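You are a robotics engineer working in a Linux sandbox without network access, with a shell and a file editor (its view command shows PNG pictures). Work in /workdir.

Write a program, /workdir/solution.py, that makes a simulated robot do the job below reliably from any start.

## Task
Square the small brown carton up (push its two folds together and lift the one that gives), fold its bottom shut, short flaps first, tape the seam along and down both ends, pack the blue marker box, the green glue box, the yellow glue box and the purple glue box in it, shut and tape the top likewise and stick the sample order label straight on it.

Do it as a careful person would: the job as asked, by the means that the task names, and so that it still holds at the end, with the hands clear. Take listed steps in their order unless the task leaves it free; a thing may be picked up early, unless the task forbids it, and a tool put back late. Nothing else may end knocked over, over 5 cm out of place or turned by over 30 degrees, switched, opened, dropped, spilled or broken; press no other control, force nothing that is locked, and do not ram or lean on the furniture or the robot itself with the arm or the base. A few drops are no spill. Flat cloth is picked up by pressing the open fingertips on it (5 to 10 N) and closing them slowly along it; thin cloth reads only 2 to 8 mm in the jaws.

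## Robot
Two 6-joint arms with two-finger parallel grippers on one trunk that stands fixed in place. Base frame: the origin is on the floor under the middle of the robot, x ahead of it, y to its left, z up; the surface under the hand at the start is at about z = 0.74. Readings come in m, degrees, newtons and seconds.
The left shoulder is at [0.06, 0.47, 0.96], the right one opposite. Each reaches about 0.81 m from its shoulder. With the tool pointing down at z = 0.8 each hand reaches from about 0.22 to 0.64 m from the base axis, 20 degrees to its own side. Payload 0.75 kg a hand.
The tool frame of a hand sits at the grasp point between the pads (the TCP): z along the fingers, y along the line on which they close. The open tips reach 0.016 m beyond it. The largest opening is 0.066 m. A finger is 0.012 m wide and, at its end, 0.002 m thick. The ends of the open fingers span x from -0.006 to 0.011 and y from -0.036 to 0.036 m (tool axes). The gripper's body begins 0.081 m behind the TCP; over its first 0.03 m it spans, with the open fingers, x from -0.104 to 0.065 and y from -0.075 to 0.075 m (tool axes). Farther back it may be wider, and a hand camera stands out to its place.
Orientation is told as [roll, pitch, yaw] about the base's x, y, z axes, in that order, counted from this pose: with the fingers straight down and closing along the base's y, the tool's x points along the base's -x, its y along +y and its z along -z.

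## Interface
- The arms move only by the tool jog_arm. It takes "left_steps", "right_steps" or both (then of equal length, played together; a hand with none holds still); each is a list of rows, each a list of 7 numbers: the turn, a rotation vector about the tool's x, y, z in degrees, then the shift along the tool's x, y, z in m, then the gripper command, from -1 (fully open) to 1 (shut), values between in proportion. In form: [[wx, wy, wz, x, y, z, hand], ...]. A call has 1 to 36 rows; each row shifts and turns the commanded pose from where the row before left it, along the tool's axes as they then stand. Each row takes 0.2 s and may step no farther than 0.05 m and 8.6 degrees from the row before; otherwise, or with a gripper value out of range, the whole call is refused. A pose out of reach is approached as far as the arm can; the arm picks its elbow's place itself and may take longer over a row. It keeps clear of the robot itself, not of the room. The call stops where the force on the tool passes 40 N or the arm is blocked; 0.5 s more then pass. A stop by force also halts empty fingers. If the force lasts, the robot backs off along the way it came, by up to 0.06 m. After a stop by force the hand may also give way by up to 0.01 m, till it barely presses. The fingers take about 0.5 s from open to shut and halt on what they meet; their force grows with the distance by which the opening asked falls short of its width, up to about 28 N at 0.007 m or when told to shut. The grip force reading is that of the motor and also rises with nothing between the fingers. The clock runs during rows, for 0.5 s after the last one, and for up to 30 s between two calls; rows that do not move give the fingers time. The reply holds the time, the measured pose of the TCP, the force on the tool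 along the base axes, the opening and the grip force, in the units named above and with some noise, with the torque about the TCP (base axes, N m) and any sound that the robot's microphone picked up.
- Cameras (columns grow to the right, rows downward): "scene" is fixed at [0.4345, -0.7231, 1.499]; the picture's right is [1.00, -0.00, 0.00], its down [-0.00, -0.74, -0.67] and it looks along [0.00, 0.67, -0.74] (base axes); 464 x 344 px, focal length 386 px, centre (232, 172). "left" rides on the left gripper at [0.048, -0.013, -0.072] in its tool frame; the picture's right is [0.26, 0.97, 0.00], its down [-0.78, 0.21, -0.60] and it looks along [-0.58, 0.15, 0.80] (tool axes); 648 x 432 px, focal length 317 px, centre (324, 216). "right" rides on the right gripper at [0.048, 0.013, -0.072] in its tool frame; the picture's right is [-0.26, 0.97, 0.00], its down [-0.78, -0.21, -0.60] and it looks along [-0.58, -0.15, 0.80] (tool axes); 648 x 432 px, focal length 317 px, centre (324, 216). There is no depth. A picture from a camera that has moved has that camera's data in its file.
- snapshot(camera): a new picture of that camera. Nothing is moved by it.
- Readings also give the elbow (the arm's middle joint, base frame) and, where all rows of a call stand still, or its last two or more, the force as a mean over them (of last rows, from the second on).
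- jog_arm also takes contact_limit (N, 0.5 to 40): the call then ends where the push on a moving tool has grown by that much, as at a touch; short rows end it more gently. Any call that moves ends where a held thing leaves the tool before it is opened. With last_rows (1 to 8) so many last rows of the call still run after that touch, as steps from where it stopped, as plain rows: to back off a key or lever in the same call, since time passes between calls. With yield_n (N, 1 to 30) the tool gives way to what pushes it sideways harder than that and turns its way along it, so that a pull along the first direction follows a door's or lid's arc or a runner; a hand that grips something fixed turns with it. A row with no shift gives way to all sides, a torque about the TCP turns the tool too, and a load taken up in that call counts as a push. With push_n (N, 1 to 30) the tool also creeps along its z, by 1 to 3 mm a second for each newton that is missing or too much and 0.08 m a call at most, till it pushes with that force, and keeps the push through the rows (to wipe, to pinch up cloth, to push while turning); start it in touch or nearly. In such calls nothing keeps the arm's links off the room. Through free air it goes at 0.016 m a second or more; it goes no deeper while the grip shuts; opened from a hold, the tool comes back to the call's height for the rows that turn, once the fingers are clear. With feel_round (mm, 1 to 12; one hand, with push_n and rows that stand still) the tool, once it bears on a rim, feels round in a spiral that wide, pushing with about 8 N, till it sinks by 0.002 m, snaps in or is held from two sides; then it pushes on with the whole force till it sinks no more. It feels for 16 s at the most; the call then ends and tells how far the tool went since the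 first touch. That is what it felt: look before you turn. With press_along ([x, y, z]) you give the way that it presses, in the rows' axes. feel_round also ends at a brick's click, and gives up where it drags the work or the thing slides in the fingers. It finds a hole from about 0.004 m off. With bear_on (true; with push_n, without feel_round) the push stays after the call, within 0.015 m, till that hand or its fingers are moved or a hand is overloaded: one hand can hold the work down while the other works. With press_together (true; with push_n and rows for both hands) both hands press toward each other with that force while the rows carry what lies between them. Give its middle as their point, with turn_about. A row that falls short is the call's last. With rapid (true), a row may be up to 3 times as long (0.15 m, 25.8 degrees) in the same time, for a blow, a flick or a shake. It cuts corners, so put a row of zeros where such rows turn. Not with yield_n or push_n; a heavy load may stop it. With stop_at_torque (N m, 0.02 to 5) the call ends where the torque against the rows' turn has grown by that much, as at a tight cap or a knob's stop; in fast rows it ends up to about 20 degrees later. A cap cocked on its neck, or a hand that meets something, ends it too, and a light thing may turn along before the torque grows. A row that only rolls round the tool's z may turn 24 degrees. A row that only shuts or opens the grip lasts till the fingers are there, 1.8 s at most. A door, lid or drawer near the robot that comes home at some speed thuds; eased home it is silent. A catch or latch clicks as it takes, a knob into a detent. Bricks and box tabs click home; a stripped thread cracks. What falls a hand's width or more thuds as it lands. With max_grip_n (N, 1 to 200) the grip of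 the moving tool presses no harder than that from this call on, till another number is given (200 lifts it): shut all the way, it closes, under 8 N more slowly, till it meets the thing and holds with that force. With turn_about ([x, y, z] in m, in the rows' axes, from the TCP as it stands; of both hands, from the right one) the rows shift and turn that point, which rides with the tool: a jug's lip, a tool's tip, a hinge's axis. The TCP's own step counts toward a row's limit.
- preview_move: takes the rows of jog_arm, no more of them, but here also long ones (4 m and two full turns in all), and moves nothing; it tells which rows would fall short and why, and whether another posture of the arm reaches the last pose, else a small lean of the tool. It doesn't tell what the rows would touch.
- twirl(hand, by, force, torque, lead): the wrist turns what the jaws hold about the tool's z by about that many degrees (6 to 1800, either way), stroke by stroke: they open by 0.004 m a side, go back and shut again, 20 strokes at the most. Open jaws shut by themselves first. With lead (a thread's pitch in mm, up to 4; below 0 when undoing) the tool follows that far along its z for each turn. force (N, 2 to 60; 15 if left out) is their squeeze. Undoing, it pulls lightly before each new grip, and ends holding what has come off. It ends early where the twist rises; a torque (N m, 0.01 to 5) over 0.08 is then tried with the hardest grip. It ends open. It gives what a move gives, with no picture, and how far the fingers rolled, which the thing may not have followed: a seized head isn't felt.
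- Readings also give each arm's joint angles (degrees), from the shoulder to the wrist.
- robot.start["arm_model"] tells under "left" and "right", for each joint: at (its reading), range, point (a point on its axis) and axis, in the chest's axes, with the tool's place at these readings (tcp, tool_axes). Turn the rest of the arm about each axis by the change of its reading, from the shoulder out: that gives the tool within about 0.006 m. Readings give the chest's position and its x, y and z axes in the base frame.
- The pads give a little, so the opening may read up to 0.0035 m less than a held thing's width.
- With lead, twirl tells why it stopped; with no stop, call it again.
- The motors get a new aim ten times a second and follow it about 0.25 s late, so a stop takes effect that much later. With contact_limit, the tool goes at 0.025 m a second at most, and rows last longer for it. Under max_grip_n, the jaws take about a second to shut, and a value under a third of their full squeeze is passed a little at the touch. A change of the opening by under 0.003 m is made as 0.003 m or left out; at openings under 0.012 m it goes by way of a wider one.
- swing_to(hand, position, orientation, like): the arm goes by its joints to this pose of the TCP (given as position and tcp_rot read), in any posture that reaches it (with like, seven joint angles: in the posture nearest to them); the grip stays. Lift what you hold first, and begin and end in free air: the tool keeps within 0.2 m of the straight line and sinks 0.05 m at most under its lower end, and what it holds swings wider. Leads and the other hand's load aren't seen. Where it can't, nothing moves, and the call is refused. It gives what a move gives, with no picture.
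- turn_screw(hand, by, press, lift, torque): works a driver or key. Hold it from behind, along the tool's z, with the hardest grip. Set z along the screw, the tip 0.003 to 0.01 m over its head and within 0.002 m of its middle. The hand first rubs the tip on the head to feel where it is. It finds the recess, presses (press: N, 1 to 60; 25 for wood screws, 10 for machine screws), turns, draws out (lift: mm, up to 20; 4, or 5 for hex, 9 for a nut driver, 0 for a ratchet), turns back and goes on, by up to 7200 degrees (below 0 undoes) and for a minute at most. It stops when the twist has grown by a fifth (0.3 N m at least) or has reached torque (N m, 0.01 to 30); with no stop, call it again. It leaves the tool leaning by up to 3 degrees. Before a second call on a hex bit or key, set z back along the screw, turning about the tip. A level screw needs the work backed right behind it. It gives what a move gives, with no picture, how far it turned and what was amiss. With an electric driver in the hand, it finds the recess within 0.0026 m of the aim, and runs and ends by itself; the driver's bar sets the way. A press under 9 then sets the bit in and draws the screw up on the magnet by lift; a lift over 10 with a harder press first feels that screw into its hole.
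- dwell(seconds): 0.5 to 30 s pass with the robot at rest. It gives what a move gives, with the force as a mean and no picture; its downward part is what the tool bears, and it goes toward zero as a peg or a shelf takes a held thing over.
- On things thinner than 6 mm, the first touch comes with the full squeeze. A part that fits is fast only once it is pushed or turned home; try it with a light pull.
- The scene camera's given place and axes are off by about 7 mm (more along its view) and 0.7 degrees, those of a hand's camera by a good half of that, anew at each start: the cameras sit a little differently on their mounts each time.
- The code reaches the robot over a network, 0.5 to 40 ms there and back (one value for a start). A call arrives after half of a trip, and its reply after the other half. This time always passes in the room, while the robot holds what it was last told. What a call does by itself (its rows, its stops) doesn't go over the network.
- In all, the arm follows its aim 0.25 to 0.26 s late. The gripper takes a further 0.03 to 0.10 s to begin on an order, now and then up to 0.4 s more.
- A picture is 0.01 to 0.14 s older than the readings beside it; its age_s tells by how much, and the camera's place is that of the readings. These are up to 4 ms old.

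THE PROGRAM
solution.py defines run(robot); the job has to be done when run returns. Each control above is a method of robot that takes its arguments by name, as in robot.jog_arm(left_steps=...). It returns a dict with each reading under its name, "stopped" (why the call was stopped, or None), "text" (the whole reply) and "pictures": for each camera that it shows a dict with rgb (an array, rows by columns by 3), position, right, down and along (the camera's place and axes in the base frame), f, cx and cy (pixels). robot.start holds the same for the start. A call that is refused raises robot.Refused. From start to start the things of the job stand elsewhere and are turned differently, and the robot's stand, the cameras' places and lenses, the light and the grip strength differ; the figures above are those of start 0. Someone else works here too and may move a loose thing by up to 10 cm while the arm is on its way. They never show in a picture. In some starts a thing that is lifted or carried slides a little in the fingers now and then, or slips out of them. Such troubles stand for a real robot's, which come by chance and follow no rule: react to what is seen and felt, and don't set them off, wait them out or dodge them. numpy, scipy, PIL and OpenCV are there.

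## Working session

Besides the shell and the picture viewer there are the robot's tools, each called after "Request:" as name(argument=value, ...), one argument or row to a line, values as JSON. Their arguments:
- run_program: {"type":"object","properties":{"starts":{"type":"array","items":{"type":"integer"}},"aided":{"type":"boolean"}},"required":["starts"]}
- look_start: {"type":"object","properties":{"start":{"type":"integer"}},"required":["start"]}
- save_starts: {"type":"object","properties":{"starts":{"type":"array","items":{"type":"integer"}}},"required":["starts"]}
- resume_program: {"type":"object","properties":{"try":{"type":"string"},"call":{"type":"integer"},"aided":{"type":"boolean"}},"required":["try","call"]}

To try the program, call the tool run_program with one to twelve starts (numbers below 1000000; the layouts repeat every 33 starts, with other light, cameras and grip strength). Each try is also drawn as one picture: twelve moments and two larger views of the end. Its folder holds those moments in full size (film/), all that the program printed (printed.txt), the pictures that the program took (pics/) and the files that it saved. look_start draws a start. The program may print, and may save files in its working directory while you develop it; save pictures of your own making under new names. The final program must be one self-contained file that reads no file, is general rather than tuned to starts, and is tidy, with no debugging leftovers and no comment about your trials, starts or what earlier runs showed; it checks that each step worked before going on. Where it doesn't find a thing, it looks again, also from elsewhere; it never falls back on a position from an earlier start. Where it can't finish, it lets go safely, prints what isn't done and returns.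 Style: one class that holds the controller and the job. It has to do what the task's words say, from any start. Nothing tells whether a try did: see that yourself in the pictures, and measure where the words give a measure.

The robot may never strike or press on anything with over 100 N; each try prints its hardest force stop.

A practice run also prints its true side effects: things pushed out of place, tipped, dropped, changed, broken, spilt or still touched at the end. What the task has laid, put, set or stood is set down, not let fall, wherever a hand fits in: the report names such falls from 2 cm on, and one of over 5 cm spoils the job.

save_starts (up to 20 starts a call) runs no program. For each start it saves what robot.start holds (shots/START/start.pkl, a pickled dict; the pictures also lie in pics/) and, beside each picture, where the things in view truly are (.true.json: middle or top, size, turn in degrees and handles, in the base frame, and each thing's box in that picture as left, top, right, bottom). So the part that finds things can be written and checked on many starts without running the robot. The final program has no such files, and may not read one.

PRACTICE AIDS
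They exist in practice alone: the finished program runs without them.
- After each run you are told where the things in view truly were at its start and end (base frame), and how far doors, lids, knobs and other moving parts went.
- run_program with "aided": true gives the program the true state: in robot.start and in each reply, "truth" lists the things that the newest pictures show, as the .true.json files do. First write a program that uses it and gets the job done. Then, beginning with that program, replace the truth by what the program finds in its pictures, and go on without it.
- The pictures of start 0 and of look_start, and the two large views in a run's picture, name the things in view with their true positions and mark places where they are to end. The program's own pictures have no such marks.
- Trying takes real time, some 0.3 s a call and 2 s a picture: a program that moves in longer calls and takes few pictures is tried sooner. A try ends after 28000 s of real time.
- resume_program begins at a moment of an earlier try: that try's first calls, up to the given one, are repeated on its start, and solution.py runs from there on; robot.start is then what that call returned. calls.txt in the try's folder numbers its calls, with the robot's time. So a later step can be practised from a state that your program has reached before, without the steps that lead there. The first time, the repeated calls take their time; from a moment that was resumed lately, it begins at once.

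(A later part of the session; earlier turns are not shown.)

```bash
cd /workdir && cat dev.py ex/h.py mk.py go.sh dry.py
```

```text
import pickle
np.set_printoptions(precision=3,suppress=True,linewidth=200)
_out=open('out.txt','w')
def print(*a): _out.write(' '.join(str(x) for x in a)+'\n');_out.flush()
def I(v): return '('+','.join(str(int(round(x))) for x in v)+')'
def tool(d,a): return frame(d*sin(a)-Z*cos(a),-d*cos(a)-Z*sin(a))
def tips(p,R): return pose(np.asarray(p)-R[:,2]*TIP,R)
class Dev(Packer):
    def __init__(s,robot,state=None):
        s.n=0;s.log=[];s.pics=[];s.T={};s.tag=''
        Packer.__init__(s,robot)
        if state: s.__dict__.update(state)
        for t in robot.start.get('truth',[]): s.T[t['name']]=t
    def call(s,name,**a):
        r=Packer.call(s,name,**a);s.n+=1
        for t in r.get('truth',[]): s.T[t['name']]=t
        rd={k:v for k,v in s.reply.items() if k not in('pictures','text')}
        s.log.append(dict(n=s.n,kind=name,aim=dict(s.aim),goal=dict(s.goal),lead=dict(s.lead),trim=dict(s.trim),r=rd,st=pickle.dumps({k:v for k,v in s.__dict__.items() if k not in('robot','reply','log','pics') and not k.startswith('big')})))
        if name=='snapshot':
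            c=a['camera'];p=r['pictures'][c]
            cv2.imwrite(f'x{s.n:04d}_{c}_{s.tag}.png',p['rgb'][:,:,::-1])
            s.pics.append(dict(n=s.n,c=c,tag=s.tag,cam={k:v for k,v in p.items() if k!='rgb'},r=rd,truth=r.get('truth'),zero=dict(s.zero),mount=dict(getattr(s,'mount',{}))))
        if r.get('stopped'): print('STOP',s.n,r['stopped'][:200])
        extra=[l[:200] for l in r.get('text','').split('\n') if not l.startswith(('left_','right_','time','chest','truth','stopped','left joints','right joints','stops so far')) and l.strip() and (name!='snapshot' or 'heard' in l)]
        if extra and not r.get('stopped'): print(s.n,extra)
        return r
    def snap(s,*cams,tag=''):
        s.tag=tag
        for c in cams: s.call('snapshot',camera=c)
        s.tag=''
    def cstr(s):
        o=''
        for t in sorted(s.reply.get('truth',[]),key=lambda t:t['name']):
            n=t['name']
            if n=='small brown carton': o=f"B{I(np.array(t['centre'])*1e3)} y{t['yaw']:.0f} t{t['tilt']} "+o
            elif 'now' in t and (abs(t['now'])>1.5) and 'back wall' not in n and 'right wall' not in n: o+=''.join(w[0] for w in n.split()[3:] if w!='flap').upper()+f"{t['now']:.0f} "
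        return o
    def tell(s,tag='',hands=HANDS):
        o=f'[{s.n}] {tag} '
        for h in hands: o+=f"{h[0].upper()}{I(s.tool(h)[:3,3]*1e3)} e{I((s.tool(h)-s.target(h))[:3,3]*1e3)} F{I(s.force(h))} g{s.opening(h)*1e3:.0f}| "
        print(o+s.cstr())
    def part(s,n): return s.T['small brown carton '+n]
    def mark(s,name):
        st={k:v for k,v in s.__dict__.items() if k not in('robot','reply','log','pics')}
        pickle.dump(st,open(f'state_{name}.pkl','wb'));print('MARK',name,s.n)
    def goto(s,ways,**o):
        return s.sweep({h:[nearest_posture(h,T,s.goal[h]) for T in (w if isinstance(w,list) else [w])] for h,w in ways.items()},**o)
    def gop(s,ways,sg=1,**o):
        return s.sweep({h:[[q for q in postures(h,T) if q[4]*sg>0][0] for T in (w if isinstance(w,list) else [w])] for h,w in ways.items()},**o)
def run(robot):
    c=Dev(robot,STATE)
    try: job(c)
    except Exception:
        import traceback;print(traceback.format_exc()[-900:])
    finally: pickle.dump((c.log,c.pics),open('log.pkl','wb'))
def boot26(c):
    c.zero={LEFT:np.array([1.2,.65,-.64,-4.02,.79,.34]),RIGHT:np.array([.92,.75,-.53,-2.2,-.06,2.63])}
    for h in HANDS: c.goal[h]=c.joints(h);c.anchor(h)
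def cart(c,snap=True):
    """front wall centre, axes u (along front wall), v (into carton), w (towards the top), angle"""
    if snap: c.snap('scene')
    T={t['name'][19:]:t for t in c.reply['truth'] if t['name'].startswith('small brown carton')}
    w=-unit(np.mean([T[n]['axis'] for n in('left wall','back wall') if n in T] or [c.part('left wall')['axis']],0))
    u=np.mean([s*np.array(T[n+' flap']['axis']) for n,s in(('front top',1),('front bottom',-1),('back top',-1),('back bottom',1)) if n+' flap' in T],0)
    u=unit(u-w*(u@w))
    th=T['left wall']['now'] if 'left wall' in T else T['right wall']['now'] if 'right wall' in T else 180-T['back wall']['now']
    return np.array(T['']['centre'] if '' in T else c.T['small brown carton']['centre']),u,np.cross(u,w),w,th
def corner(p,R): return pose(np.asarray(p)-R[:,2]*TIP+R[:,0]*.006,R)
def cornerof(T): return carry(T,[-.006,0,TIP])
def vee(C,e,m,r,th,depth,gap=OPEN,flip=1):
    """corner C, top wall direction e, its outward normal m"""
    d=sin(r)*e-cos(r)*m;n=-cos(r)*e-sin(r)*m
    a=min(gap/cos(r),gap*(cos(r)+sin(r)/np.tan(np.radians(th))))
    B=C+a*e+gap*n;B=B-d*max(0,(B-C)@d-depth)
    return tips(B-n*gap/2,frame(d,flip*np.cross(n,d)))
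def diamond(mid,u,up,th,rl,rr,depth,over):
    L,W=.245,.175
    D=np.sqrt(L*L+W*W+2*L*W*cos(th))-over;al=atan(L*sin(th),W+L*cos(th));be=th-al
    return {LEFT:vee(mid-u*D/2,u*cos(al)+up*sin(al),-u*sin(al)+up*cos(al),rl,th,depth,flip=FL),RIGHT:vee(mid+u*D/2,-u*cos(be)+up*sin(be),u*sin(be)+up*cos(be),rr,th,depth,flip=FR)}
FL,FR=1,-1
def down(p,yaw): return pose(p,rz(yaw)@TOOL_DOWN)
def movebox(c,name,to,yaw2):
    t=c.T[name];p=np.array(t['centre']);y=wrap(t['yaw'],180);p[2]=.74+.022
    c.goto({LEFT:down(p+.1*Z,y)});c.settle([LEFT]);c.move({LEFT:down(p,y)},speed=.1);c.grip({LEFT:0},rows=6,max_grip_n=10);c.tell('grip',[LEFT])
    q=np.array([*to,p[2]+.001]);c.move({LEFT:[down(p+.08*Z,y),down(q+.08*Z,yaw2),down(q,yaw2)]},speed=.15,turn=40);c.grip({LEFT:OPEN});c.move({LEFT:down(q+.1*Z,yaw2)},speed=.2)
def hook(p,u,tilt,along,gap=OPEN):
    """lower pad touches p, `along` from its tip; tool points along -u and down"""
    d=-u*sin(tilt)-Z*cos(tilt);n=-u*cos(tilt)+Z*sin(tilt)
    return tips(p+d*along+n*gap/2,frame(d,np.cross(n,d)))
HL,HW=.1233,.0883
def box(c,snap=True):
    """carton frame: centre of tube, x along the front wall, z bottom->top"""
    o,u,v,w,th=cart(c,snap)
    T={t['name'][19:]:t for t in c.reply['truth'] if t['name'].startswith('small brown carton')}
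    W={n:np.array(T[n+' wall']['centre']) for n in('left','right','back') if n+' wall' in T}
    v=np.cross(w,u)*-1
    if 'back' in W and '' in T: p=(W['back']+o)/2
    elif 'left' in W and 'right' in W: p=(W['left']+W['right'])/2
    else:
        e=u*cos(th)+v*sin(th)
        p=o+.0868*e if '' in T else W['back']-.0868*e if 'back' in W else W['left']+.1215*u if 'left' in W else W['right']-.1215*u
    return pose(p,frame(w,u)),th
def clamp(C,off,e,over,g=35):
    """both hands on the end walls; off, e in carton axes"""
    out={}
    for h,s in((LEFT,-1),(RIGHT,1)):
        s=s*np.sign(-C[1,0]);e_=unit(e)
        R=frame(-s*X*cos(g)-e_*sin(g),-e_*cos(g)+s*X*sin(g))
        out[h]=C@corner(s*(HL-over)*X+np.array(off),R)
    return out
def seq(ways): return {h:[w[h] for w in ways] for h in ways[0]}
def pinch(C,g,end=-1,off=0.,back=0.,inset=.012):
    """both hands on the short flaps at the given end; g: tool leans from the tube axis towards the carton's +y"""
    out={}
    for h,s in((LEFT,-1),(RIGHT,1)):
        s=s*np.sign(-C[1,0]);sy=pinch.sy
        d=-end*Z*cos(g)+sy*Y*sin(g);x=sy*Y*cos(g)+end*Z*sin(g)
        out[h]=C@pose(s*.1215*X+end*(.129-inset)*Z+sy*off*Y-back*d,frame(d,x))
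    return out
pinch.sy=1
def upright(c,snap=True):
    """rim centre, u (to the right), v (away from the robot) of a standing carton"""
    C,th=box(c,snap);u=C[:3,0]*np.sign(-C[1,0]);u[2]=0;u=unit(u)
    return C[:3,3]+.05*Z,u,np.cross(Z,u)
def short(o,u,a,tilt,r=.06):
    return {h:corner(o+s*u*(.1215-r*sin(a)+.002*cos(a))+Z*(r*cos(a)+.002*sin(a)),tool(-s*u,tilt)) for h,s in((LEFT,-1),(RIGHT,1))}
def longf(o,u,v,a,r=.066,tilt=35,st=.03):
    k=np.clip((a-40)/40,0,1)
    return {h:tips(o+s*v*(.0865-r*sin(a)+.006*cos(a))+Z*(r*cos(a)+.010*sin(a))+s*u*st*k,tool(-s*u,tilt)) for h,s in((LEFT,-1),(RIGHT,1))}
ROLLER=np.array([.1415,-.0505,0])
def gun(c,snap=True):
    """gun pose in the right tool frame, from the truth"""
    if snap: c.snap(RIGHT)
    if DRY(c): gun.txt='';return inverse(ggrasp(56))
    t=c.T['blue tape gun'];T=c.tool(RIGHT);y=T[:3,1]*gun.sy
    d=np.array(t['centre'])-t['handles'][0];x=unit(d-y*(d@y));G=pose(t['centre'],np.c_[x,y,np.cross(x,y)])
    tw=np.degrees(np.arcsin(d@y/norm(d))-np.arcsin(.017/norm(d)))
    G=G@pose(R=rz(tw));H=inverse(T)@G
    gun.txt=f"phi {atan(H[2,0],-H[0,0]):.0f} tw {tw:.0f} tcp in gun {I(inverse(H)[:3,3]*1e3)} roller {I(carry(G,ROLLER)*1e3)} tq {c.reply['right_wrist_torque']}"
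    return H
gun.sy=1
def long2(o,v,a,tilt=35,r=.066,hs=((LEFT,1),(RIGHT,-1))):
    return {h:corner(o+s*v*(.0865-r*sin(a)+.002*cos(a))+Z*(r*cos(a)+.002*sin(a)+.002),tool(-s*v,tilt)) for h,s in hs}
def ggrasp(phi=48,x=-.055,z=-.003): return pose([x,-.017,z],frame(X*sin(phi)-Z*cos(phi),X*cos(phi)+Z*sin(phi)))
def gpose(p,t,e):
    """gun pose with its roller at p, travelling along t, handle raised by e"""
    x=-(t*cos(e)+Z*sin(e));y=-t*sin(e)+Z*cos(e);R=np.c_[x,y,np.cross(x,y)]
    return pose(p-R@ROLLER,R)
gun.sy=-1
def DRY(c): return type(c.robot).__name__=='R'
def taper(c,o,u,v,H):
    def at(s,z,e,w=0): return gpose(o+u*s+Z*z+v*w,-u,e)@H
    def tell(t,*cams,hands=HANDS):
        c.snap('scene',*cams);c.tell(t,hands);G=c.tool(RIGHT)@gun(c,False);r=carry(G,ROLLER)-o;print('     ',I(np.array([r@u,r@v,r[2]])*1e3),gun.txt[:14],*[t for t in c.reply.get('truth',[]) if 'tape' in t['name'] and 'gun' not in t['name']])
    return at,tell
CAM={LEFT:pose([.048,-.013,-.072],np.array([[.26,.97,0],[-.78,.21,-.6],[-.58,.15,.8]]).T),RIGHT:pose([.048,.013,-.072],np.array([[-.26,.97,0],[-.78,-.21,-.6],[-.58,-.15,.8]]).T)}
def lookq(c,h,eye,at):
    best=None
    for r in range(0,360,15):
        R=frame(np.array(at)-eye,Z)@rz(r);T=pose(eye,R)@inverse(pose(CAM[h][:3,3],frame(CAM[h][:3,2],CAM[h][:3,0])))
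        for q in postures(h,T,3):
            k=np.abs(q-c.goal[h]).sum()
            if best is None or k<best[0]: best=k,q
    return best[1]
def tclamp(p,a,rho,over,half,g0=30,sg=1):
    """p clamp centre, a: horizontal axis towards the LEFT hand, rho roll about a"""
    out={};R=rot(a*rho);x=R@-Z;g=g0*cos(rho)
    for h,s in((LEFT,1),(RIGHT,-1)):
        d=-s*a*cos(g)+x*sin(g);T=frame(d,-sg*(x*cos(g)+s*a*sin(g)))
        out[h]=pose(p+s*a*(half-over+.007*abs(sin(g)))-d*TIP,T)
    return out
def follow(h,way,q):
    for A,B in zip(way,way[1:]):
        for t in np.linspace(0,1,8):
            n=nearest_posture(h,blend(A,B,t),q,2)
            if n is None or np.abs(n-q).max()>30: return False
            q=n
    return True
def first(c,h,ways):
    for w in ways:
        for q in sorted(postures(h,w[0],2),key=lambda q:np.abs(q-c.goal[h]).sum()):
            if follow(h,w,q): return q,w
    raise Trouble('no way')
import sys,pickle,base64,glob
src=''.join(open(f).read() for f in sorted(glob.glob('/workdir/src/[0-8]*.py')))
if sys.argv[1]=='final':
    open('/workdir/solution.py','w').write(src+open('/workdir/src/99_run.py').read());sys.exit()
if sys.argv[1]=='lib':
    open('/workdir/lib.py','w').write(src);sys.exit()
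st='STATE=None\n'
if len(sys.argv)>2 and ':' in sys.argv[2]:
    r,n=sys.argv[2].split(':');d=glob.glob(f'/workdir/runs/{r}*')[0]
    e=[e for e in pickle.load(open(d+'/log.pkl','rb'))[0] if e['n']==int(n)][0]
    if 'st' in e: b=e['st']
    else:
        x=pickle.load(open(glob.glob('/workdir/runs/026*/state_square.pkl')[0],'rb'));x.update({k:e[k] for k in('n','aim','goal','lead','trim')});x['gap']={h:e['r'][h+'_finger_gap'] for h in x['gap']};b=pickle.dumps(x)
    st='import base64\nSTATE=pickle.loads(base64.b64decode(%r))\n'%base64.b64encode(b);print('resume',d,n,e['kind'])
elif len(sys.argv)>2:
    f=glob.glob(sys.argv[2])[0]
    st='import base64\nSTATE=pickle.loads(base64.b64decode(%r))\n'%base64.b64encode(open(f,'rb').read())
    print('resume',f,'at call',pickle.load(open(f,'rb'))['n'])
open('/workdir/solution.py','w').write(src+open('/workdir/dev.py').read()+st+open('/workdir/ex/h.py').read()+open(sys.argv[1]).read())
#!/bin/bash
cd /workdir; python3 mk.py ex/$1.py $2 && python3 dry.py $2
"""dry.py RUN:CALL : runs solution.py against a kinematic stand-in, with the truth frozen as at that call"""
import sys,pickle,glob,os,numpy as np
r,n=sys.argv[1].split(':');d=glob.glob(f'/workdir/runs/{r}*')[0]
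log=[e for e in pickle.load(open(d+'/log.pkl','rb'))[0] if e['n']<=int(n)]
os.makedirs('/tmp/dry',exist_ok=True);os.chdir('/tmp/dry')
S={};exec(compile(open('/workdir/solution.py').read(),'solution.py','exec'),S)
T={}
for f in glob.glob('/workdir/shots/%s/pics/*.true.json'%d.split('start')[-1]):
    for t in __import__('json').load(open(f))['things']: T[t['name']]=t
T.update((S['STATE'] or {}).get('T',{}))
for e in log:
    for t in e['r'].get('truth',[]): T[t['name']]=t
T.setdefault('blue tape gun',dict(name='blue tape gun',centre=[.55,-.5,.769],yaw=0,handles=[[.455,-.517,.769]]))
class R:
    Refused=Exception
    start=dict(log[-1]['r'],truth=list(T.values()),stopped=None)
    def rep(s,**k):
        c=S['CC'];o=dict(s.start)
        for h in S['HANDS']:
            q=c.goal[h]-c.zero[h];M=S['forward'](h,q)
            o[h+'_position']=M[:3,3];o[h+'_tcp_rot']=S['Rotation'].from_matrix(M[:3,:3]@S['TOOL_DOWN']).as_euler('xyz',degrees=True);o[h+'_joint angles']=np.insert(q,2,0)
        return o
    jog_arm=swing_to=dwell=rep
    def snapshot(s,camera): return dict(s.rep(),pictures={camera:dict(rgb=np.zeros((4,4,3),np.uint8))})
j=S['job']
def job(c): S['CC']=c;j(c)
S['job']=job;S['run'](R())
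t=open('out.txt').read()
print(t[t.index('Traceback'):] if 'Traceback' in t else t[-700:] if 'Trouble' in t else 'dry ok')
if 'Trouble' in t or 'Error' in t: print('last:',[l[:80] for l in t.split('\n') if l.startswith('[')][-1:])
```

```bash
cd /workdir && for f in a12 c1 c3 c5 d1 d4 c8 d5 e1 e3 d8; do echo "#### $f"; cat ex/$f.py; done
```

```text
#### a12
def job(c):
    boot26(c);c.snap('scene');movebox(c,'yellow glue box',(.40,.44),-60)
    o,u,v,w,th=cart(c);o[2]=.74
    zr=.0065;TR=18
    RL=tool(u,17);RR=tool(-u,TR)
    def flat(dl,d,z,zl=.004): return {LEFT:corner(o-(.121+dl)*u+zl*Z,RL),RIGHT:corner(o+(.291+d)*u+z*Z,RR)}
    c.goto(flat(.012,.012,.08,.08));c.move(flat(.012,.012,zr+.008,.012),speed=.08);c.move(flat(.012,.012,zr),speed=.03);c.move(flat(.004,.004,zr),speed=.03);c.tell('near');c.settle(HANDS,.0007);c.tell(f'down {zr}')
    c.move(flat(-.004,.0,zr),speed=.03);c.move(flat(-.004,-.012,zr),speed=.03);c.tell('push')
    F=o-.121*u+.0035*Z
    def D(): return norm(cornerof(c.tool(LEFT))-cornerof(c.tool(RIGHT)))
    for el,over,t in ((4,.016,22),(9,.022,30),(12,.027,35),(14,.034,35),(16,.042,35)):
        RR=tool(-u,t)
        c.move({RIGHT:corner(F+(.412-over)*(u*cos(el)+Z*sin(el)),RR)},speed=.04);c.tell(f'el {el} over {over} D {D()*1e3:.0f}')
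        if D()<.395: break
    if cart(c)[4]<10: return
    H=o+.12*u+.0035*Z
    def arc(th,press,t=30): return corner(H+(.168-press)*(u*cos(th)+Z*sin(th)),tool(-u,t))
    c.move({RIGHT:[arc(t,.008) for t in(45,55,65,75,82)],LEFT:[corner(o-.121*u+(.001+.012*sin(tl))*Z,tool(u,tl)) for tl in(25,35,42,45,45)]},speed=.05);c.snap('scene',RIGHT);c.tell('open')
    c.move({LEFT:[shifted(c.target(LEFT),-.12*u+.08*Z),shifted(c.target(LEFT),-.16*u+.2*Z)]},speed=.15);c.snap('scene');c.tell('left off');c.mark('hooked')
    def top(th,z): return tips(H+.17*(u*cos(th)+Z*sin(th))+(.0035+z)*Z-.18*u,tool(u,15))
    c.move({RIGHT:[arc(t,.007,25) for t in(90,100,110,118)],LEFT:top(118,.08)},speed=.1);c.snap('scene');c.tell('over')
    c.move({LEFT:top(118,.0)},speed=.08);c.tell('touch')
    c.move({LEFT:top(130,-.002)},speed=.05);c.snap('scene');c.tell('130')
    c.move({RIGHT:shifted(c.target(RIGHT),.2*u+.08*Z),LEFT:[top(t,0) for t in(140,150,160,170,177)]},speed=.08);c.snap('scene');c.tell('flat');c.mark('flat')
    c.move({LEFT:[top(t,0) for t in(170,160,150,140,130,120,110,100)]+[top(100,.06)]},speed=.08);c.snap('scene');c.tell('free')
    c.call('dwell',seconds=10);c.snap('scene');c.tell('later');c.mark('square')
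#### c1
def job(c):
    c.anchor(LEFT);c.anchor(RIGHT)
    C,th=box(c);print(C,th)
    G=27
    c.gap={h:.04 for h in HANDS}
    P=pinch(C,G,back=.07)
    c.gop({h:[shifted(P[h],.25*Z),shifted(P[h],.16*Z),shifted(P[h],.08*Z),P[h]] for h in HANDS});c.settle(HANDS);c.tell('pre');c.snap('scene',LEFT,RIGHT)
    print([I(c.goal[h]) for h in HANDS])
    c.move(pinch(C,G),speed=.06);c.settle(HANDS);c.tell('in');c.grip({h:0 for h in HANDS},rows=5,max_grip_n=200);c.tell('grip');c.snap('scene')
    A=carry(C,[0,0,-.117]);u=C[:3,0];yaw=atan(u[1],u[0])+90
    B=np.array([.385,0,0])
    def at(a,clear):
        t=a/90;p=A*(1-t)+B*t;p[2]=.74+.254*sin(a)+.0883*cos(a)+clear
        R=rz(-yaw*t)@rot(-u*a)@C[:3,:3]
        return pose(p+R[:,2]*.117,R)
    for aa in((0,15,30),(45,60),(75,90)):
        c.move(seq([pinch(at(a,.02),G) for a in aa]),speed=.1);c.snap('scene');c.tell(f'roll {aa}')
    c.move(pinch(at(90,.0),G),speed=.04);c.snap('scene');c.tell('down')
    print([I(c.goal[h]) for h in HANDS])
    c.grip({h:.03 for h in HANDS});c.move(pinch(at(90,0),G,back=.05),speed=.1);c.snap('scene');c.tell('free')
    c.goto({LEFT:down((.36,.25,1.05),0),RIGHT:down((.36,-.25,1.05),0)});c.snap('scene',LEFT,RIGHT);c.tell('end');c.mark('up')
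#### c3
def job(c):
    o,u,v=upright(c);print(o,u,v)
    def at(x,z,gap=OPEN): return {h:tips(o+s*u*(.1215-x+gap/2)-.02*v+Z*z,frame(-Z,-v)) for h,s in((LEFT,-1),(RIGHT,1))}
    c.move(at(.015,.095,.03));c.move(at(-.02,.095),gaps={h:OPEN for h in HANDS});c.move(at(-.02,.06));c.settle(HANDS);c.tell('pre')
    c.move(seq([at(.055*sin(a),.055*cos(a)+.004) for a in(0,20,40,60,80)]+[at(.052,-.024)]),speed=.06);c.snap('scene');c.tell('down')
    c.move(at(.005,-.024,.008),gaps={h:.008 for h in HANDS},speed=.02,hold=3);c.snap('scene');c.tell('pinch 8')
    c.grip({h:0 for h in HANDS});c.snap('scene');c.tell('pinch')
    c.move(at(.052,-.024),gaps={h:OPEN for h in HANDS},speed=.03);c.move(at(.052,.10));c.snap('scene');c.tell('free')
    c.gap={h:0 for h in HANDS}
    o0=o;o=o+.02*u;P=longf(o,u,v,-15)
    c.move({h:[shifted(P[h],.04*Z),P[h]] for h in HANDS});c.settle(HANDS);c.snap('scene');c.tell('pre')
    for aa in((0,15,30),(45,60),(75,90),(96,)):
        c.move(seq([longf(o,u,v,a) for a in aa]),speed=.05);c.snap('scene');c.tell(f'long {aa}')
    c.move(seq([longf(o,u,v,a) for a in(80,60,40,20)]),speed=.08);c.snap('scene');c.tell('free')
    c.gap={h:OPEN for h in HANDS}
    H=lambda z:tips(o0-.075*u+z*Z,tool(u,25))
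    c.move({LEFT:[shifted(c.target(LEFT),.05*Z),H(.11)],RIGHT:[shifted(c.target(RIGHT),.05*Z+.1*u),down((.4,-.45,1.0),0)]});c.settle([LEFT])
    for z in(.04,.015,.0,-.006):
        c.move({LEFT:H(z)},speed=.05);c.snap('scene');c.tell(f'hold {z}',[LEFT])
    c.snap(LEFT,RIGHT);t=c.T['blue tape gun'];print(t)
    G=pose(t['centre'],rz(t['yaw']));yaw=t['yaw']
    P=down(carry(G,[-.055,-.017,0]),yaw);P[2,3]=.763
    c.goto({RIGHT:shifted(P,.1*Z)});c.settle([RIGHT]);c.snap(RIGHT);c.move({RIGHT:P},speed=.08);c.settle([RIGHT]);c.grip({RIGHT:0},rows=5,max_grip_n=200);c.tell('gun',[RIGHT]);gun(c);print(gun.txt)
#### c5
def job(c):
    o,u,v=upright(c)
    P={h:c.target(h) for h in HANDS};c.grip({h:0 for h in HANDS})
    sp=lambda a,z:{h:shifted(turned(P[h],a*Z,o),z*Z+a/65*np.array([-.01,.005,0])) for h in HANDS}
    c.move(seq([sp(0,.01),sp(20,.01),sp(45,.01),sp(65,.01),sp(65,0.002)]),speed=.08);c.snap('scene');c.tell('spun')
    o,u,v=upright(c,False) if not DRY(c) else (o+[-.01,.005,0],rz(65)@u,rz(65)@v)
    def at(x,z,gap=OPEN,t=0): return {h:tips(o+s*u*(.1215-x+gap/2)-.02*v+Z*z,frame(-Z*cos(t)+v*sin(t)*s,-v)) for h,s in((LEFT,-1),(RIGHT,1))}
    c.move(at(.052,-.024),gaps={h:OPEN for h in HANDS},speed=.03);c.move(seq([at(.052,.02,t=10),at(-.02,.03,t=20),at(-.02,.12,t=40)]));c.snap('scene');c.tell('free')
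    o,u,v=upright(c,False) if not DRY(c) else (o,u,v)
    P=long2(o,v,-15,25);P={h:shifted(P[h],.06*Z) for h in P}
    c.gop(P);c.move(long2(o,v,-15,20));c.settle(HANDS);c.snap('scene');c.tell('pre')
    tl=lambda a:np.interp(a,[0,70],[20,48])
    c.move(seq([long2(o,v,a,tl(a),.062) for a in (0,15,30,45,60,75,92)]),speed=.05);c.call('dwell',seconds=4)
    c.move(seq([long2(o,v,a,tl(a),.062) for a in(75,50,30)]),speed=.08);c.snap('scene');c.tell('free')
    o,u,v=upright(c,False) if not DRY(c) else (o,u,v)
    Hd=lambda z:tips(o-.06*u+z*Z,tool(u,30))
    c.move({h:shifted(c.target(h),.05*Z-SIDE[h]*-.04*v) for h in HANDS})
    c.gop({RIGHT:down((.4,-.45,1.0),0)});c.gop({LEFT:Hd(.10)});c.settle([LEFT])
    c.move({LEFT:Hd(-.002)},speed=.05);c.snap('scene',LEFT,RIGHT);c.tell('hold',[LEFT])
    t=c.T['blue tape gun'];G=pose(t['centre'],rz(t['yaw']));H=ggrasp();c.gap[RIGHT]=.05
    c.gop({RIGHT:[shifted(G@H,.15*Z),shifted(G@H,.06*Z)]});c.settle([RIGHT]);c.snap(RIGHT);c.move({RIGHT:G@H},speed=.06);c.settle([RIGHT]);c.tell('at',[RIGHT]);c.grip({RIGHT:0},rows=5,max_grip_n=200);c.tell('gun',[RIGHT]);gun(c);print(gun.txt)
    c.load[RIGHT]=(.4,carry(inverse(H),[.02,0,0]))
    c.move({RIGHT:shifted(G@H,.08*Z)},speed=.05);c.snap('scene');c.tell('lift',[RIGHT]);gun(c);print(gun.txt)
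    c.gop({RIGHT:[shifted(G@pose(R=rx(15))@H,[-.05,.02,.22]),gpose(o+u*.17+Z*.03-.1*v,-u,75)@H]});c.snap('scene');c.tell('near',[RIGHT]);H=inverse(gun(c));print(gun.txt)
    c.move({RIGHT:[gpose(o+u*.165-Z*.01,-u,78)@H,gpose(o+u*.15-Z*.05,-u,88)@H]},speed=.08);c.settle([RIGHT]);c.snap('scene',LEFT);c.tell('prestart');gun(c);print(gun.txt,o,u)
#### d1
def job(c):
    o,u,v=upright(c);o[2]=.9285;H=inverse(gun(c));at,tell=taper(c,o,u,v,H)
    c.move({LEFT:shifted(c.target(LEFT),-.007*Z)},speed=.04)
    c.move({RIGHT:at(.145,-.05,86)},speed=.05);c.settle([RIGHT]);tell('pre')
    c.move({RIGHT:at(.119,-.05,86)},speed=.03);tell('press')
    c.move({RIGHT:[at(.119,-.02,84),at(.121,.0,79)]},speed=.03);tell('up')
    c.move({RIGHT:[at(.124,.012,75),at(.118,.018,72)]},speed=.03);tell('corner')
    c.move({RIGHT:[at(.10,.012,70),at(.07,.004,68),at(.02,.004,70)]},speed=.04);tell('top')
    S=lambda z:corner(o+.06*v+.04*u+z*Z,tool(-v,40))
    c.move({LEFT:[shifted(c.target(LEFT),.045*Z),shifted(c.target(LEFT),.055*Z+.12*v),S(.05)]})
    c.move({LEFT:S(-.008)},speed=.04);c.tell('hold')
    c.move({RIGHT:[at(-.06,.004,60),at(-.118,.004,50)]},speed=.05);tell('edge',hands=[RIGHT])
    c.move({RIGHT:[at(-.130,.002,46),at(-.130,-.006,42)]},speed=.03);tell('corner',hands=[RIGHT])
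    c.move({RIGHT:[at(-.119,-.012,38),at(-.119,-.05,35)]},speed=.03);tell('down',hands=[RIGHT])
    c.move({RIGHT:at(-.21,-.05,55)},speed=.04);tell(f'off',hands=[RIGHT])
    c.move({LEFT:S(.08),RIGHT:[at(-.2,.0,55,-.06),at(-.17,.04,55,-.14),at(.0,.05,60,-.2)]});c.snap('scene')
    G=pose([.534,-.532,.769],rz(2))
    c.gop({RIGHT:[shifted(G@pose(R=rx(15))@H,[-.05,.02,.22]),shifted(G@H,.08*Z)]});c.move({RIGHT:shifted(G@H,.012*Z)});c.move({RIGHT:shifted(G@H,-.001*Z)},speed=.03);c.tell('put',[RIGHT])
    c.load[RIGHT]=(0,np.zeros(3));c.grip({RIGHT:.05});c.move({RIGHT:shifted(G@H,.1*Z)})
    c.gop({RIGHT:down((.4,-.4,1.05),0)})
    c.sweep({LEFT:[lookq(c,LEFT,o-.22*u+.1*v+.16*Z,o-.1*u)]});c.snap(LEFT)
    c.gop({LEFT:down((.36,.3,1.05),0)})
    c.sweep({RIGHT:[lookq(c,RIGHT,o+.22*u-.2*v+.12*Z,o+.1*u)]});c.snap(RIGHT)
    c.gop({RIGHT:down((.36,-.3,1.05),0)});c.snap('scene')
#### d4
def job(c):
    o,u,v=upright(c);o[2]=.9285;H=inverse(gun(c));at,tell=taper(c,o,u,v,H)
    c.move({RIGHT:[at(.1,.04,72),at(.15,.02,75),at(.15,-.05,80)]},speed=.1)
    for e,p in ((80,.028),(86,.028),(92,.016),(92,.028)):
        c.move({RIGHT:at(.145,-.075,e)},speed=.1);c.settle([RIGHT]);c.tell('free',[RIGHT])
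        c.move({RIGHT:at(.135-p,-.075,e)},speed=.04)
        c.move({RIGHT:at(.135-p,-.02,e-4)},speed=.04);tell(f'far {e} {p}',hands=[RIGHT])
        c.move({RIGHT:[at(.145,-.02,80),at(.145,.02,75),at(.1,.05,65)]},speed=.08);c.tell('off',[RIGHT])
        c.move({RIGHT:[at(.145,.02,75),at(.145,-.05,80)]},speed=.1)
#### c8
def job(c):
    o,u,v=upright(c);o[2]=.9285;H=inverse(gun(c));at,tell=taper(c,o,u,v,H)
    c.move({LEFT:shifted(c.target(LEFT),.08*Z+.05*v),RIGHT:[at(-.2,.0,55,-.06),at(-.17,.04,55,-.14),at(.0,.05,60,-.2)]});c.snap('scene')
    G=pose([.534,-.532,.769],rz(2))
    c.gop({RIGHT:[shifted(G@pose(R=rx(15))@H,[-.05,.02,.22]),shifted(G@H,.08*Z)]});c.move({RIGHT:shifted(G@H,.012*Z)});c.tell('low',[RIGHT]);c.move({RIGHT:shifted(G@H,-.001*Z)},speed=.03);c.tell('put',[RIGHT])
    c.load[RIGHT]=(0,np.zeros(3));c.grip({RIGHT:.05});c.move({RIGHT:shifted(G@H,.1*Z)});c.snap(RIGHT);print(c.T['blue tape gun'])
    c.gop({RIGHT:down((.4,-.4,1.05),0)})
    c.sweep({LEFT:[lookq(c,LEFT,o-.22*u+.1*v+.16*Z,o-.1*u)]});c.snap(LEFT)
    c.gop({LEFT:down((.36,.3,1.05),0)})
    c.sweep({RIGHT:[lookq(c,RIGHT,o+.22*u-.2*v+.12*Z,o+.1*u)]});c.snap(RIGHT)
    c.gop({RIGHT:down((.36,-.3,1.05),0)});c.snap('scene')
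#### d5
def job(c):
    c.anchor(LEFT);c.anchor(RIGHT)
    o,u,v=upright(c);p=o-.067*Z;off=.031
    def at(rho,over=.0,z=.02):
        hh=max((.137-off)*cos(rho),-(.0535+off)*cos(rho))+.1233*abs(sin(rho));m=np.array([p[0],p[1],.74+hh+z])
        R=rot(v*rho);x=R@-Z;g=np.interp(rho,[0,60,120,180],[7,0,0,-9])
        return {LEFT:tips(m+v*(HW-over),tool(-v,81)),RIGHT:tips(m-v*(HW-over),frame(v*cos(g)+x*sin(g),-x)@rz(12))}
    P=at(0,-.04,0);c.gap={LEFT:0,RIGHT:OPEN}
    c.gop({h:[shifted(P[h],.15*Z),shifted(P[h],.05*Z)] for h in HANDS},sg=-1);c.move(P);c.move(at(0,-.006,0));c.settle(HANDS);c.snap('scene');c.tell('pre');print([I(c.goal[h]) for h in HANDS])
    c.move(at(0,.0,0),speed=.03);F=14
    c.play({h:[c.goal[h]]*5 for h in HANDS},pushes={LEFT:-F*v,RIGHT:F*v});c.snap('scene');c.tell('clamp')
    c.move(at(0),speed=.04);c.snap('scene');c.tell('lift')
    for aa in((15,30,45),(60,75,90),(105,120,135),(150,165,180)):
        c.move(seq([at(a) for a in aa]),speed=.08,turn=25);c.snap('scene');c.tell(f'roll {aa}');C,th=box(c,False);print('   ',I(C[:3,3]*1e3),C[:3,2],th)
    if C[2,2]<.9 and not DRY(c): return
    c.move(at(180,z=-.001),speed=.03);c.snap('scene');c.tell('down')
    c.play({h:[c.goal[h]]*4 for h in HANDS},pushes={LEFT:0*v,RIGHT:0*v})
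    c.move(at(180,-.03,z=-.001),speed=.04);c.snap('scene');c.tell('free')
    c.move({h:shifted(at(180,-.05)[h],.2*Z) for h in HANDS});c.snap('scene')
    c.gap={h:OPEN for h in HANDS}
    c.gop({LEFT:down((.36,.3,1.1),0),RIGHT:down((.36,-.3,1.1),0)});c.snap('scene');c.tell('end')
    for yaw in(0,90,180):
        c.goto({RIGHT:down((.36,-.12,1.06),yaw-90)})
        c.sweep({LEFT:[lookq(c,LEFT,np.array([.36,.25,1.19]),np.array([.36,-.12,1.19]))]});c.snap(LEFT,tag='hand')
#### e1
def follow(h,way,q):
    for A,B in zip(way,way[1:]):
        for t in np.linspace(0,1,8):
            n=nearest_posture(h,blend(A,B,t),q,2)
            if n is None or np.abs(n-q).max()>30: return False
            q=n
    return True
def first(c,h,ways):
    for w in ways:
        for q in sorted(postures(h,w[0],2),key=lambda q:np.abs(q-c.goal[h]).sum()):
            if follow(h,w,q): return q,w
    raise Trouble('no way')
def job(c):
    c.anchor(LEFT);c.anchor(RIGHT)
    o,u,v=upright(c);o[2]=.841;print(o,u)
    def flare(n,half,r,lean):
        def at(a,up=0,back=0): return {h:tips(o+s[h]*n*(half+r*sin(a)+.033-.002-back)+Z*(r*cos(a)-.016+up),frame(-Z*cos(lean[h][0])+lean[h][1]*sin(lean[h][0]),lean[h][2])) for h in HANDS}
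        s={LEFT:np.sign(n[1]),RIGHT:-np.sign(n[1])}
        W=seq([at(0,.05,.015),at(0,0,.015),at(0),at(12),at(25),at(38)])
        c.sweep({h:[first(c,h,[W[h]])[0]] for h in HANDS});c.move({h:W[h][1] for h in HANDS});c.move({h:W[h][2:] for h in HANDS},speed=.05);c.call('dwell',seconds=3);c.snap('scene');c.tell('flared')
        c.move(seq([at(15),at(15,.05)]));c.snap('scene');c.tell('free')
    flare(v,.0865,.087,{LEFT:(10,u,u),RIGHT:(10,u,u)})
    c.gop({h:down((.34,SIDE[h]*.25,1.03),0) for h in HANDS})
    flare(u,.1215,.079,{LEFT:(0,v,v),RIGHT:(25,v,-v)})
    c.gop({RIGHT:down((.36,-.35,1.05),0)});c.move({LEFT:shifted(c.target(LEFT),.05*Z+.1*Y)})
    o,u,v=upright(c);o[2]=.745
    def grasp(t,tilt,sg):
        p=np.array(t['centre']);p[2]=.74+t['size'][2]-.001
        return pose(p-(rz(t["yaw"])@X*.02 if tilt>35 else 0),tool(rz(t["yaw"])@X*sg,tilt))
    def pick(ways,t):
        q,w=first(c,LEFT,ways);c.gap[LEFT]=OPEN;c.sweep({LEFT:[q]});c.move({LEFT:w[1]});c.settle([LEFT]);c.move({LEFT:w[2]},speed=.08);c.grip({LEFT:0},rows=6,max_grip_n=10);c.tell('grip',[LEFT]);c.move({LEFT:w[3]});return w
    for name,to in(('blue marker box',(.56,.22)),('green glue box',(.58,.46))):
        t=c.T[name];P=lambda G:[shifted(G,.12*Z),shifted(G,.05*Z),G,shifted(G,.07*Z)]
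        def w(G):
            H=pose([*to,G[2,3]+.001],G[:3,:3]);return P(G)+[shifted(H,.07*Z),H]
        w=pick([w(grasp(t,a,1)) for a in(30,40,50,58)],t);c.move({LEFT:w[4:]});c.grip({LEFT:OPEN});c.move({LEFT:shifted(w[-1],.12*Z)})
    for name,du,dv,z in(('yellow glue box',.026,-.01,0),('purple glue box',-.04,-.01,0),('blue marker box',-.042,-.005,.028),('green glue box',.014,-.008,.028)):
        c.snap('scene');t=c.T[name]
        pick([P(grasp(t,15,sg)) for sg in(1,-1)],t)
        p=o+du*u+dv*v+(z+t['size'][2])*Z
        def at(z,lean): return pose([p[0],p[1],z],rot(-v*lean)@tool(-v,15))
        q,w=first(c,LEFT,[[shifted(at(.99,l+12),.12*v-.1*u),at(.99,l+12),at(.93,l+6),at(.87,l),at(p[2]+.02,l),at(p[2],l)] for l in(0,3,6,9)])
        c.move({LEFT:shifted(c.target(LEFT),.08*Z-.04*X)});c.sweep({LEFT:[q]});c.move({LEFT:w[1:5]},speed=.1);c.snap('scene',LEFT);c.tell('over',[LEFT]);c.move({LEFT:w[5]},speed=.03)
        c.grip({LEFT:min(OPEN,c.opening(LEFT)+.010)});c.tell('open',[LEFT]);c.move({LEFT:w[3::-1]});c.snap('scene')
        for n in('yellow glue box','purple glue box','blue marker box','green glue box'):
            t=c.T[n];r=np.array(t['centre'])-o
            if norm(r)<.13: print('   ',n[:6],I(np.array([r@u,r@v,r[2]])*1e3),t['yaw'],t['tilt'])
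    c.sweep({LEFT:[lookq(c,LEFT,o+.1*v-.1*u+.4*Z,o)]});c.snap(LEFT);c.tell('packed')
    for t in c.reply['truth']:
        r=np.array(t['centre'])-o
        if 'box' in t['name']: print('   ',t['name'][:6],I(np.array([r@u,r@v,r[2]])*1e3),t['yaw'],t['tilt'])
#### e3
def job(c):
    o,u,v=upright(c);o[2]=.745
    def grasp(t,tilt,sg,z):
        p=np.array(t['centre']);p[2]=.74+t['size'][2]+z
        return pose(p,tool(rz(t['yaw'])@X*sg,tilt))
    P=lambda G:[shifted(G,.12*Z),shifted(G,.05*Z),G,shifted(G,.07*Z)]
    def pick(ways,t):
        q,w=first(c,LEFT,ways);c.gap[LEFT]=OPEN;c.sweep({LEFT:[q]});c.move({LEFT:w[1]});c.settle([LEFT]);c.move({LEFT:w[2]},speed=.08);c.grip({LEFT:0},rows=6,max_grip_n=10);c.tell('grip',[LEFT]);c.move({LEFT:w[3]});return w
    if DRY(c): c.T['blue marker box']['centre']=[.56,.22,.76];c.T['green glue box']['centre']=[.598,.472,.761]
    for name,du,dv,z in(('yellow glue box',.031,-.026,0),('purple glue box',-.031,-.026,0),('green glue box',0,.052,.006),('blue marker box',0,-.004,.036)):
        c.snap('scene');t=c.T[name];g='green' in name;tl=0 if g else 22
        pick([P(grasp(t,tl,sg,-.004)) for sg in(1,-1)],t)
        p=o+du*u+dv*v+(z+t["size"][2]-.004)*Z
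        def at(z,lean,sg=1): return pose(p-(.007*v if g else 0)+(z-p[2])*Z,rot(-v*lean)@(rot(u*18)@tool(u*sg,0) if g else tool(-v,tl)))
        q,w=first(c,LEFT,[[shifted(at(1.02,l+12,sg),.2*v-.1*u),shifted(at(1.0,l+12,sg),(-.03 if g else .025)*v),shifted(at(.93,l+6,sg),(-.03 if g else .02)*v),shifted(at(.87,l,sg),(-.02 if g else .01)*v),at(p[2]+.03,l,sg),at(p[2],l,sg)] for l in(0,3,6,9) for sg in (1,-1)])
        c.move({LEFT:shifted(c.target(LEFT),.14*Z-.06*X)});c.sweep({LEFT:[q]});c.move({LEFT:w[1:5]},speed=.1);c.snap('scene');c.tell('over',[LEFT]);c.move({LEFT:w[5]},speed=.03)
        c.grip({LEFT:min(OPEN,c.opening(LEFT)+.010)});c.tell('open',[LEFT]);c.move({LEFT:w[4::-1]});c.snap('scene')
    c.sweep({LEFT:[lookq(c,LEFT,o+.03*v-.1*u+.35*Z,o)]});c.gap[LEFT]=OPEN;c.snap(LEFT);c.tell('packed')
    o,u,v=upright(c);o[2]=.744
    for n in('yellow glue box','purple glue box','blue marker box','green glue box'):
        t=c.T[n];r=np.array(t['centre'])-o;print('   ',n[:6],I(np.array([r@u,r@v,r[2]])*1e3),t['yaw'],t['tilt'])
    o[2]=.839
    LE={LEFT:(0,-v,.0),RIGHT:(18,-v,.02)}
    def at(h,x,z,gap=OPEN):
        t,xx,w=LE[h];t=t*np.interp(x,[-.05,.04],[2,1]);return tips(o-SIDE[h]*u*(.1215-x+gap/2)+w*v+Z*z,frame(-Z*cos(t)+v*sin(t),xx))
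    def arc(h,a,r=.055): return at(h,r*sin(a)-.004*cos(a),r*cos(a)+.004*sin(a))
    W={h:[at(h,-.05,.12),at(h,-.05,.055)]+[arc(h,a) for a in(-15,0,20,40,60,80,95)]+[at(h,.05,-.022)] for h in HANDS}
    B=lambda *a:{h:at(h,*a) for h in HANDS}
    c.sweep({h:[first(c,h,[W[h]])[0]] for h in HANDS});c.move({h:W[h][1] for h in HANDS});c.move({h:W[h][2:] for h in HANDS},speed=.06);c.snap('scene');c.tell('short')
    c.move(B(.005,-.022,.008),gaps={h:.008 for h in HANDS},speed=.02,hold=10,max_grip_n=200);c.snap('scene');c.tell('pinch 8')
    c.move(B(.052,-.022),gaps={h:OPEN for h in HANDS},speed=.03);c.move(seq([B(.052,.02),B(.0,.06),B(0,.12)]));c.snap('scene');c.tell('free')
    o,u,v=upright(c,False);o[2]=.843
    tl=lambda a:np.interp(a,[0,70],[20,34])
    W=seq([{h:shifted(T,.08*Z) for h,T in long2(o,v,-38,25).items()}]+[long2(o,v,a,tl(a),.062) for a in (-38,-15,0,15,30,45,60,75,92)])
    c.sweep({h:[first(c,h,[W[h]])[0]] for h in HANDS});c.move({h:W[h][1] for h in HANDS});c.move({h:W[h][2:] for h in HANDS},speed=.05);c.call('dwell',seconds=4);c.snap('scene');c.tell('shut')
    c.move(seq([long2(o,v,a,tl(a),.062) for a in(75,50,30)]),speed=.08);c.snap('scene');c.tell('free')
    o,u,v=upright(c,False);o[2]=.845
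    Hd=lambda z:tips(o-.06*u+z*Z,tool(u,30))
    c.move({h:shifted(c.target(h),.05*Z+SIDE[h]*.04*v) for h in HANDS})
    c.gop({RIGHT:down((.4,-.45,1.0),0)});c.gop({LEFT:Hd(.10)});c.settle([LEFT])
    c.move({LEFT:Hd(.004)},speed=.05);c.play({LEFT:[c.goal[LEFT]]*3},pushes={LEFT:-18*Z});c.snap('scene');c.tell('hold',[LEFT]);c.snap(RIGHT)
    t=c.T['blue tape gun'];G=pose(t['centre'],rz(t['yaw']));H=ggrasp(50);c.gap[RIGHT]=.05;print(t)
    c.gop({RIGHT:[shifted(G@H,.15*Z),shifted(G@H,.06*Z)]});c.settle([RIGHT]);c.snap(RIGHT);c.move({RIGHT:G@H},speed=.06);c.settle([RIGHT]);c.tell('at',[RIGHT]);c.grip({RIGHT:0},rows=5,max_grip_n=200);c.tell('gun',[RIGHT]);gun(c);print(gun.txt)
    c.load[RIGHT]=(.4,carry(inverse(H),[.02,0,0]))
    c.move({RIGHT:shifted(G@H,.08*Z)},speed=.05);c.snap('scene');c.tell('lift',[RIGHT]);gun(c);print(gun.txt)
    c.snap('scene')
    c.gop({RIGHT:[shifted(G@pose(R=rx(15))@H,[-.05,.02,.22]),gpose(o+u*.17+Z*.06-.1*v,-u,75)@H]});c.snap('scene');c.tell('near',[RIGHT]);H=inverse(gun(c));print(gun.txt)
    c.move({RIGHT:[gpose(o+u*.165-Z*.01,-u,78)@H,gpose(o+u*.15-Z*.05,-u,80)@H]},speed=.08);c.settle([RIGHT]);c.snap('scene');c.tell('prestart');H=inverse(gun(c));print(gun.txt,o,u)
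    at,tell=taper(c,o,u,v,H)
    c.move({RIGHT:at(.135,-.055,80)},speed=.03);c.play({RIGHT:[c.goal[RIGHT]]*3},pushes={RIGHT:-9*u});c.point[RIGHT]=carry(inverse(H),ROLLER);tell('press')
    c.move({RIGHT:[at(.135,-.02,78),at(.135,.0,76)]},speed=.03);tell('up')
    c.move({RIGHT:[at(.133,.008,74),at(.125,.015,72)]},speed=.03,pushes={RIGHT:-3*Z});tell('corner')
    c.move({RIGHT:at(.11,.012,70)},speed=.03,pushes={RIGHT:-9*Z});c.move({RIGHT:at(.02,.012,70)},speed=.04);tell('top')
    S=lambda z:corner(o+.06*v+.04*u+z*Z,tool(-v,40))
    c.move({LEFT:shifted(c.target(LEFT),.045*Z)},pushes={LEFT:0*Z});c.move({LEFT:[shifted(c.target(LEFT),.01*Z+.12*v),S(.05)]})
    c.move({LEFT:S(.002)},speed=.04,pushes={LEFT:-15*Z});c.tell('hold')
    c.move({RIGHT:[at(-.06,.012,60),at(-.118,.012,50)]},speed=.05);tell('edge',hands=[RIGHT])
    c.move({RIGHT:[at(-.133,.009,46),at(-.142,.0,43),at(-.14,-.008,42)]},speed=.03,pushes={RIGHT:0*Z});tell('corner',hands=[RIGHT])
    c.move({RIGHT:at(-.135,-.012,40)},speed=.03,pushes={RIGHT:9*u});c.move({RIGHT:at(-.135,-.055,38)},speed=.03);tell('down',hands=[RIGHT])
    c.move({RIGHT:at(-.16,-.05,45)},speed=.04,pushes={RIGHT:0*Z});tell(f'off',hands=[RIGHT])
    c.move({RIGHT:at(-.175,.0,55)},speed=.04);tell(f'off',hands=[RIGHT])
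    c.move({RIGHT:at(-.19,.04,55,-.06)},speed=.04);tell(f'off',hands=[RIGHT])
    c.move({LEFT:S(.08),RIGHT:[at(-.17,.08,55,-.14),at(.0,.13,60,-.2)]},pushes={LEFT:0*Z});c.snap('scene')
    c.gop({RIGHT:[shifted(G@pose(R=rx(15))@H,[-.05,.02,.22]),shifted(G@H,.08*Z)]});c.move({RIGHT:shifted(G@H,.012*Z)});c.move({RIGHT:shifted(G@H,-.001*Z)},speed=.03);c.tell('put',[RIGHT])
    c.load[RIGHT]=(0,np.zeros(3));c.grip({RIGHT:.05});c.move({RIGHT:shifted(G@H,.1*Z)})
    c.gop({RIGHT:down((.4,-.4,1.05),0)})
    c.sweep({LEFT:[lookq(c,LEFT,o-.22*u+.1*v+.2*Z,o-.1*u)]});c.snap(LEFT)
    c.gop({LEFT:down((.36,.3,1.05),0)})
    c.sweep({RIGHT:[lookq(c,RIGHT,o+.22*u-.2*v+.16*Z,o+.1*u)]});c.snap(RIGHT)
    c.gop({RIGHT:down((.36,-.3,1.05),0)});c.snap('scene')
#### d8
def job(c):
    c.anchor(LEFT);c.anchor(RIGHT)
    o,u,v=upright(c);o[2]=.9285;t=c.T['sample order label'];p=np.array(t['centre']);d=rz(t['yaw'])@Y;s=np.cross(Z,d)
    def at(x,z,g=15): return tips(p+d*x+Z*z,frame(d*cos(g)-Z*sin(g),-s))
    def tell(tag):
        c.snap('scene',LEFT);c.tell(tag);t=c.T['sample order label'];r=np.array(t['centre'])-o;print('   ',I(np.array([r@u,r@v,r[2]])*1e3),t['yaw'],t['tilt'],t['foot_top_z'])
    c.gap[RIGHT]=.024;m=o-.04*v
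    def rub(s_,z,w=0): return corner(m+u*s_+Z*z+v*w,tool(-v,50))
    c.goto({RIGHT:[at(-.1,.15),at(-.08,.04)]});c.move({RIGHT:at(-.07,0)});c.settle([RIGHT]);c.move({RIGHT:at(-.042,0)},speed=.04);c.settle([RIGHT])
    c.grip({RIGHT:0},rows=5,max_grip_n=200)
    c.move({RIGHT:[at(-.05,.01),at(-.07,.06),at(-.09,.1)]},speed=.06)
    def on(a,g,r=.098): return tips(m+u*(.057-r*cos(a))+Z*r*sin(a),frame(u*cos(g)-Z*sin(g),-v))
    c.goto({RIGHT:[at(-.15,.27,25),shifted(on(38,25),.1*Z),shifted(on(38,25),.03*Z)]});print(I(c.goal[RIGHT]))
    c.gop({LEFT:[rub(.03,.1,.16),rub(.03,.06,.1)]});c.settle([RIGHT]);tell('above')
    c.move({RIGHT:on(38,25)},speed=.03);tell('touch')
    c.move({RIGHT:[on(28,28),on(18,35)]},speed=.03);tell('half')
    c.move({RIGHT:[on(10,40),on(4,43)]},speed=.03);tell('low')
    c.gap[LEFT]=.03;c.move({LEFT:[rub(.03,.03),rub(.03,.001)]},speed=.05);c.play({LEFT:[c.goal[LEFT]]*3},pushes={LEFT:-8*Z});tell('pressed')
    c.grip({RIGHT:.008});tell('open')
    c.move({RIGHT:shifted(c.target(RIGHT),-.025*u+.004*Z)},speed=.03);tell('back')
    c.move({RIGHT:shifted(c.target(RIGHT),-.02*u+.06*Z-.1*v)},speed=.06);tell('away')
    c.move({LEFT:rub(-.035,.001)},speed=.04);tell('rub')
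    c.move({LEFT:rub(-.035,.06,.1)},pushes={LEFT:0*Z});tell('end')
```

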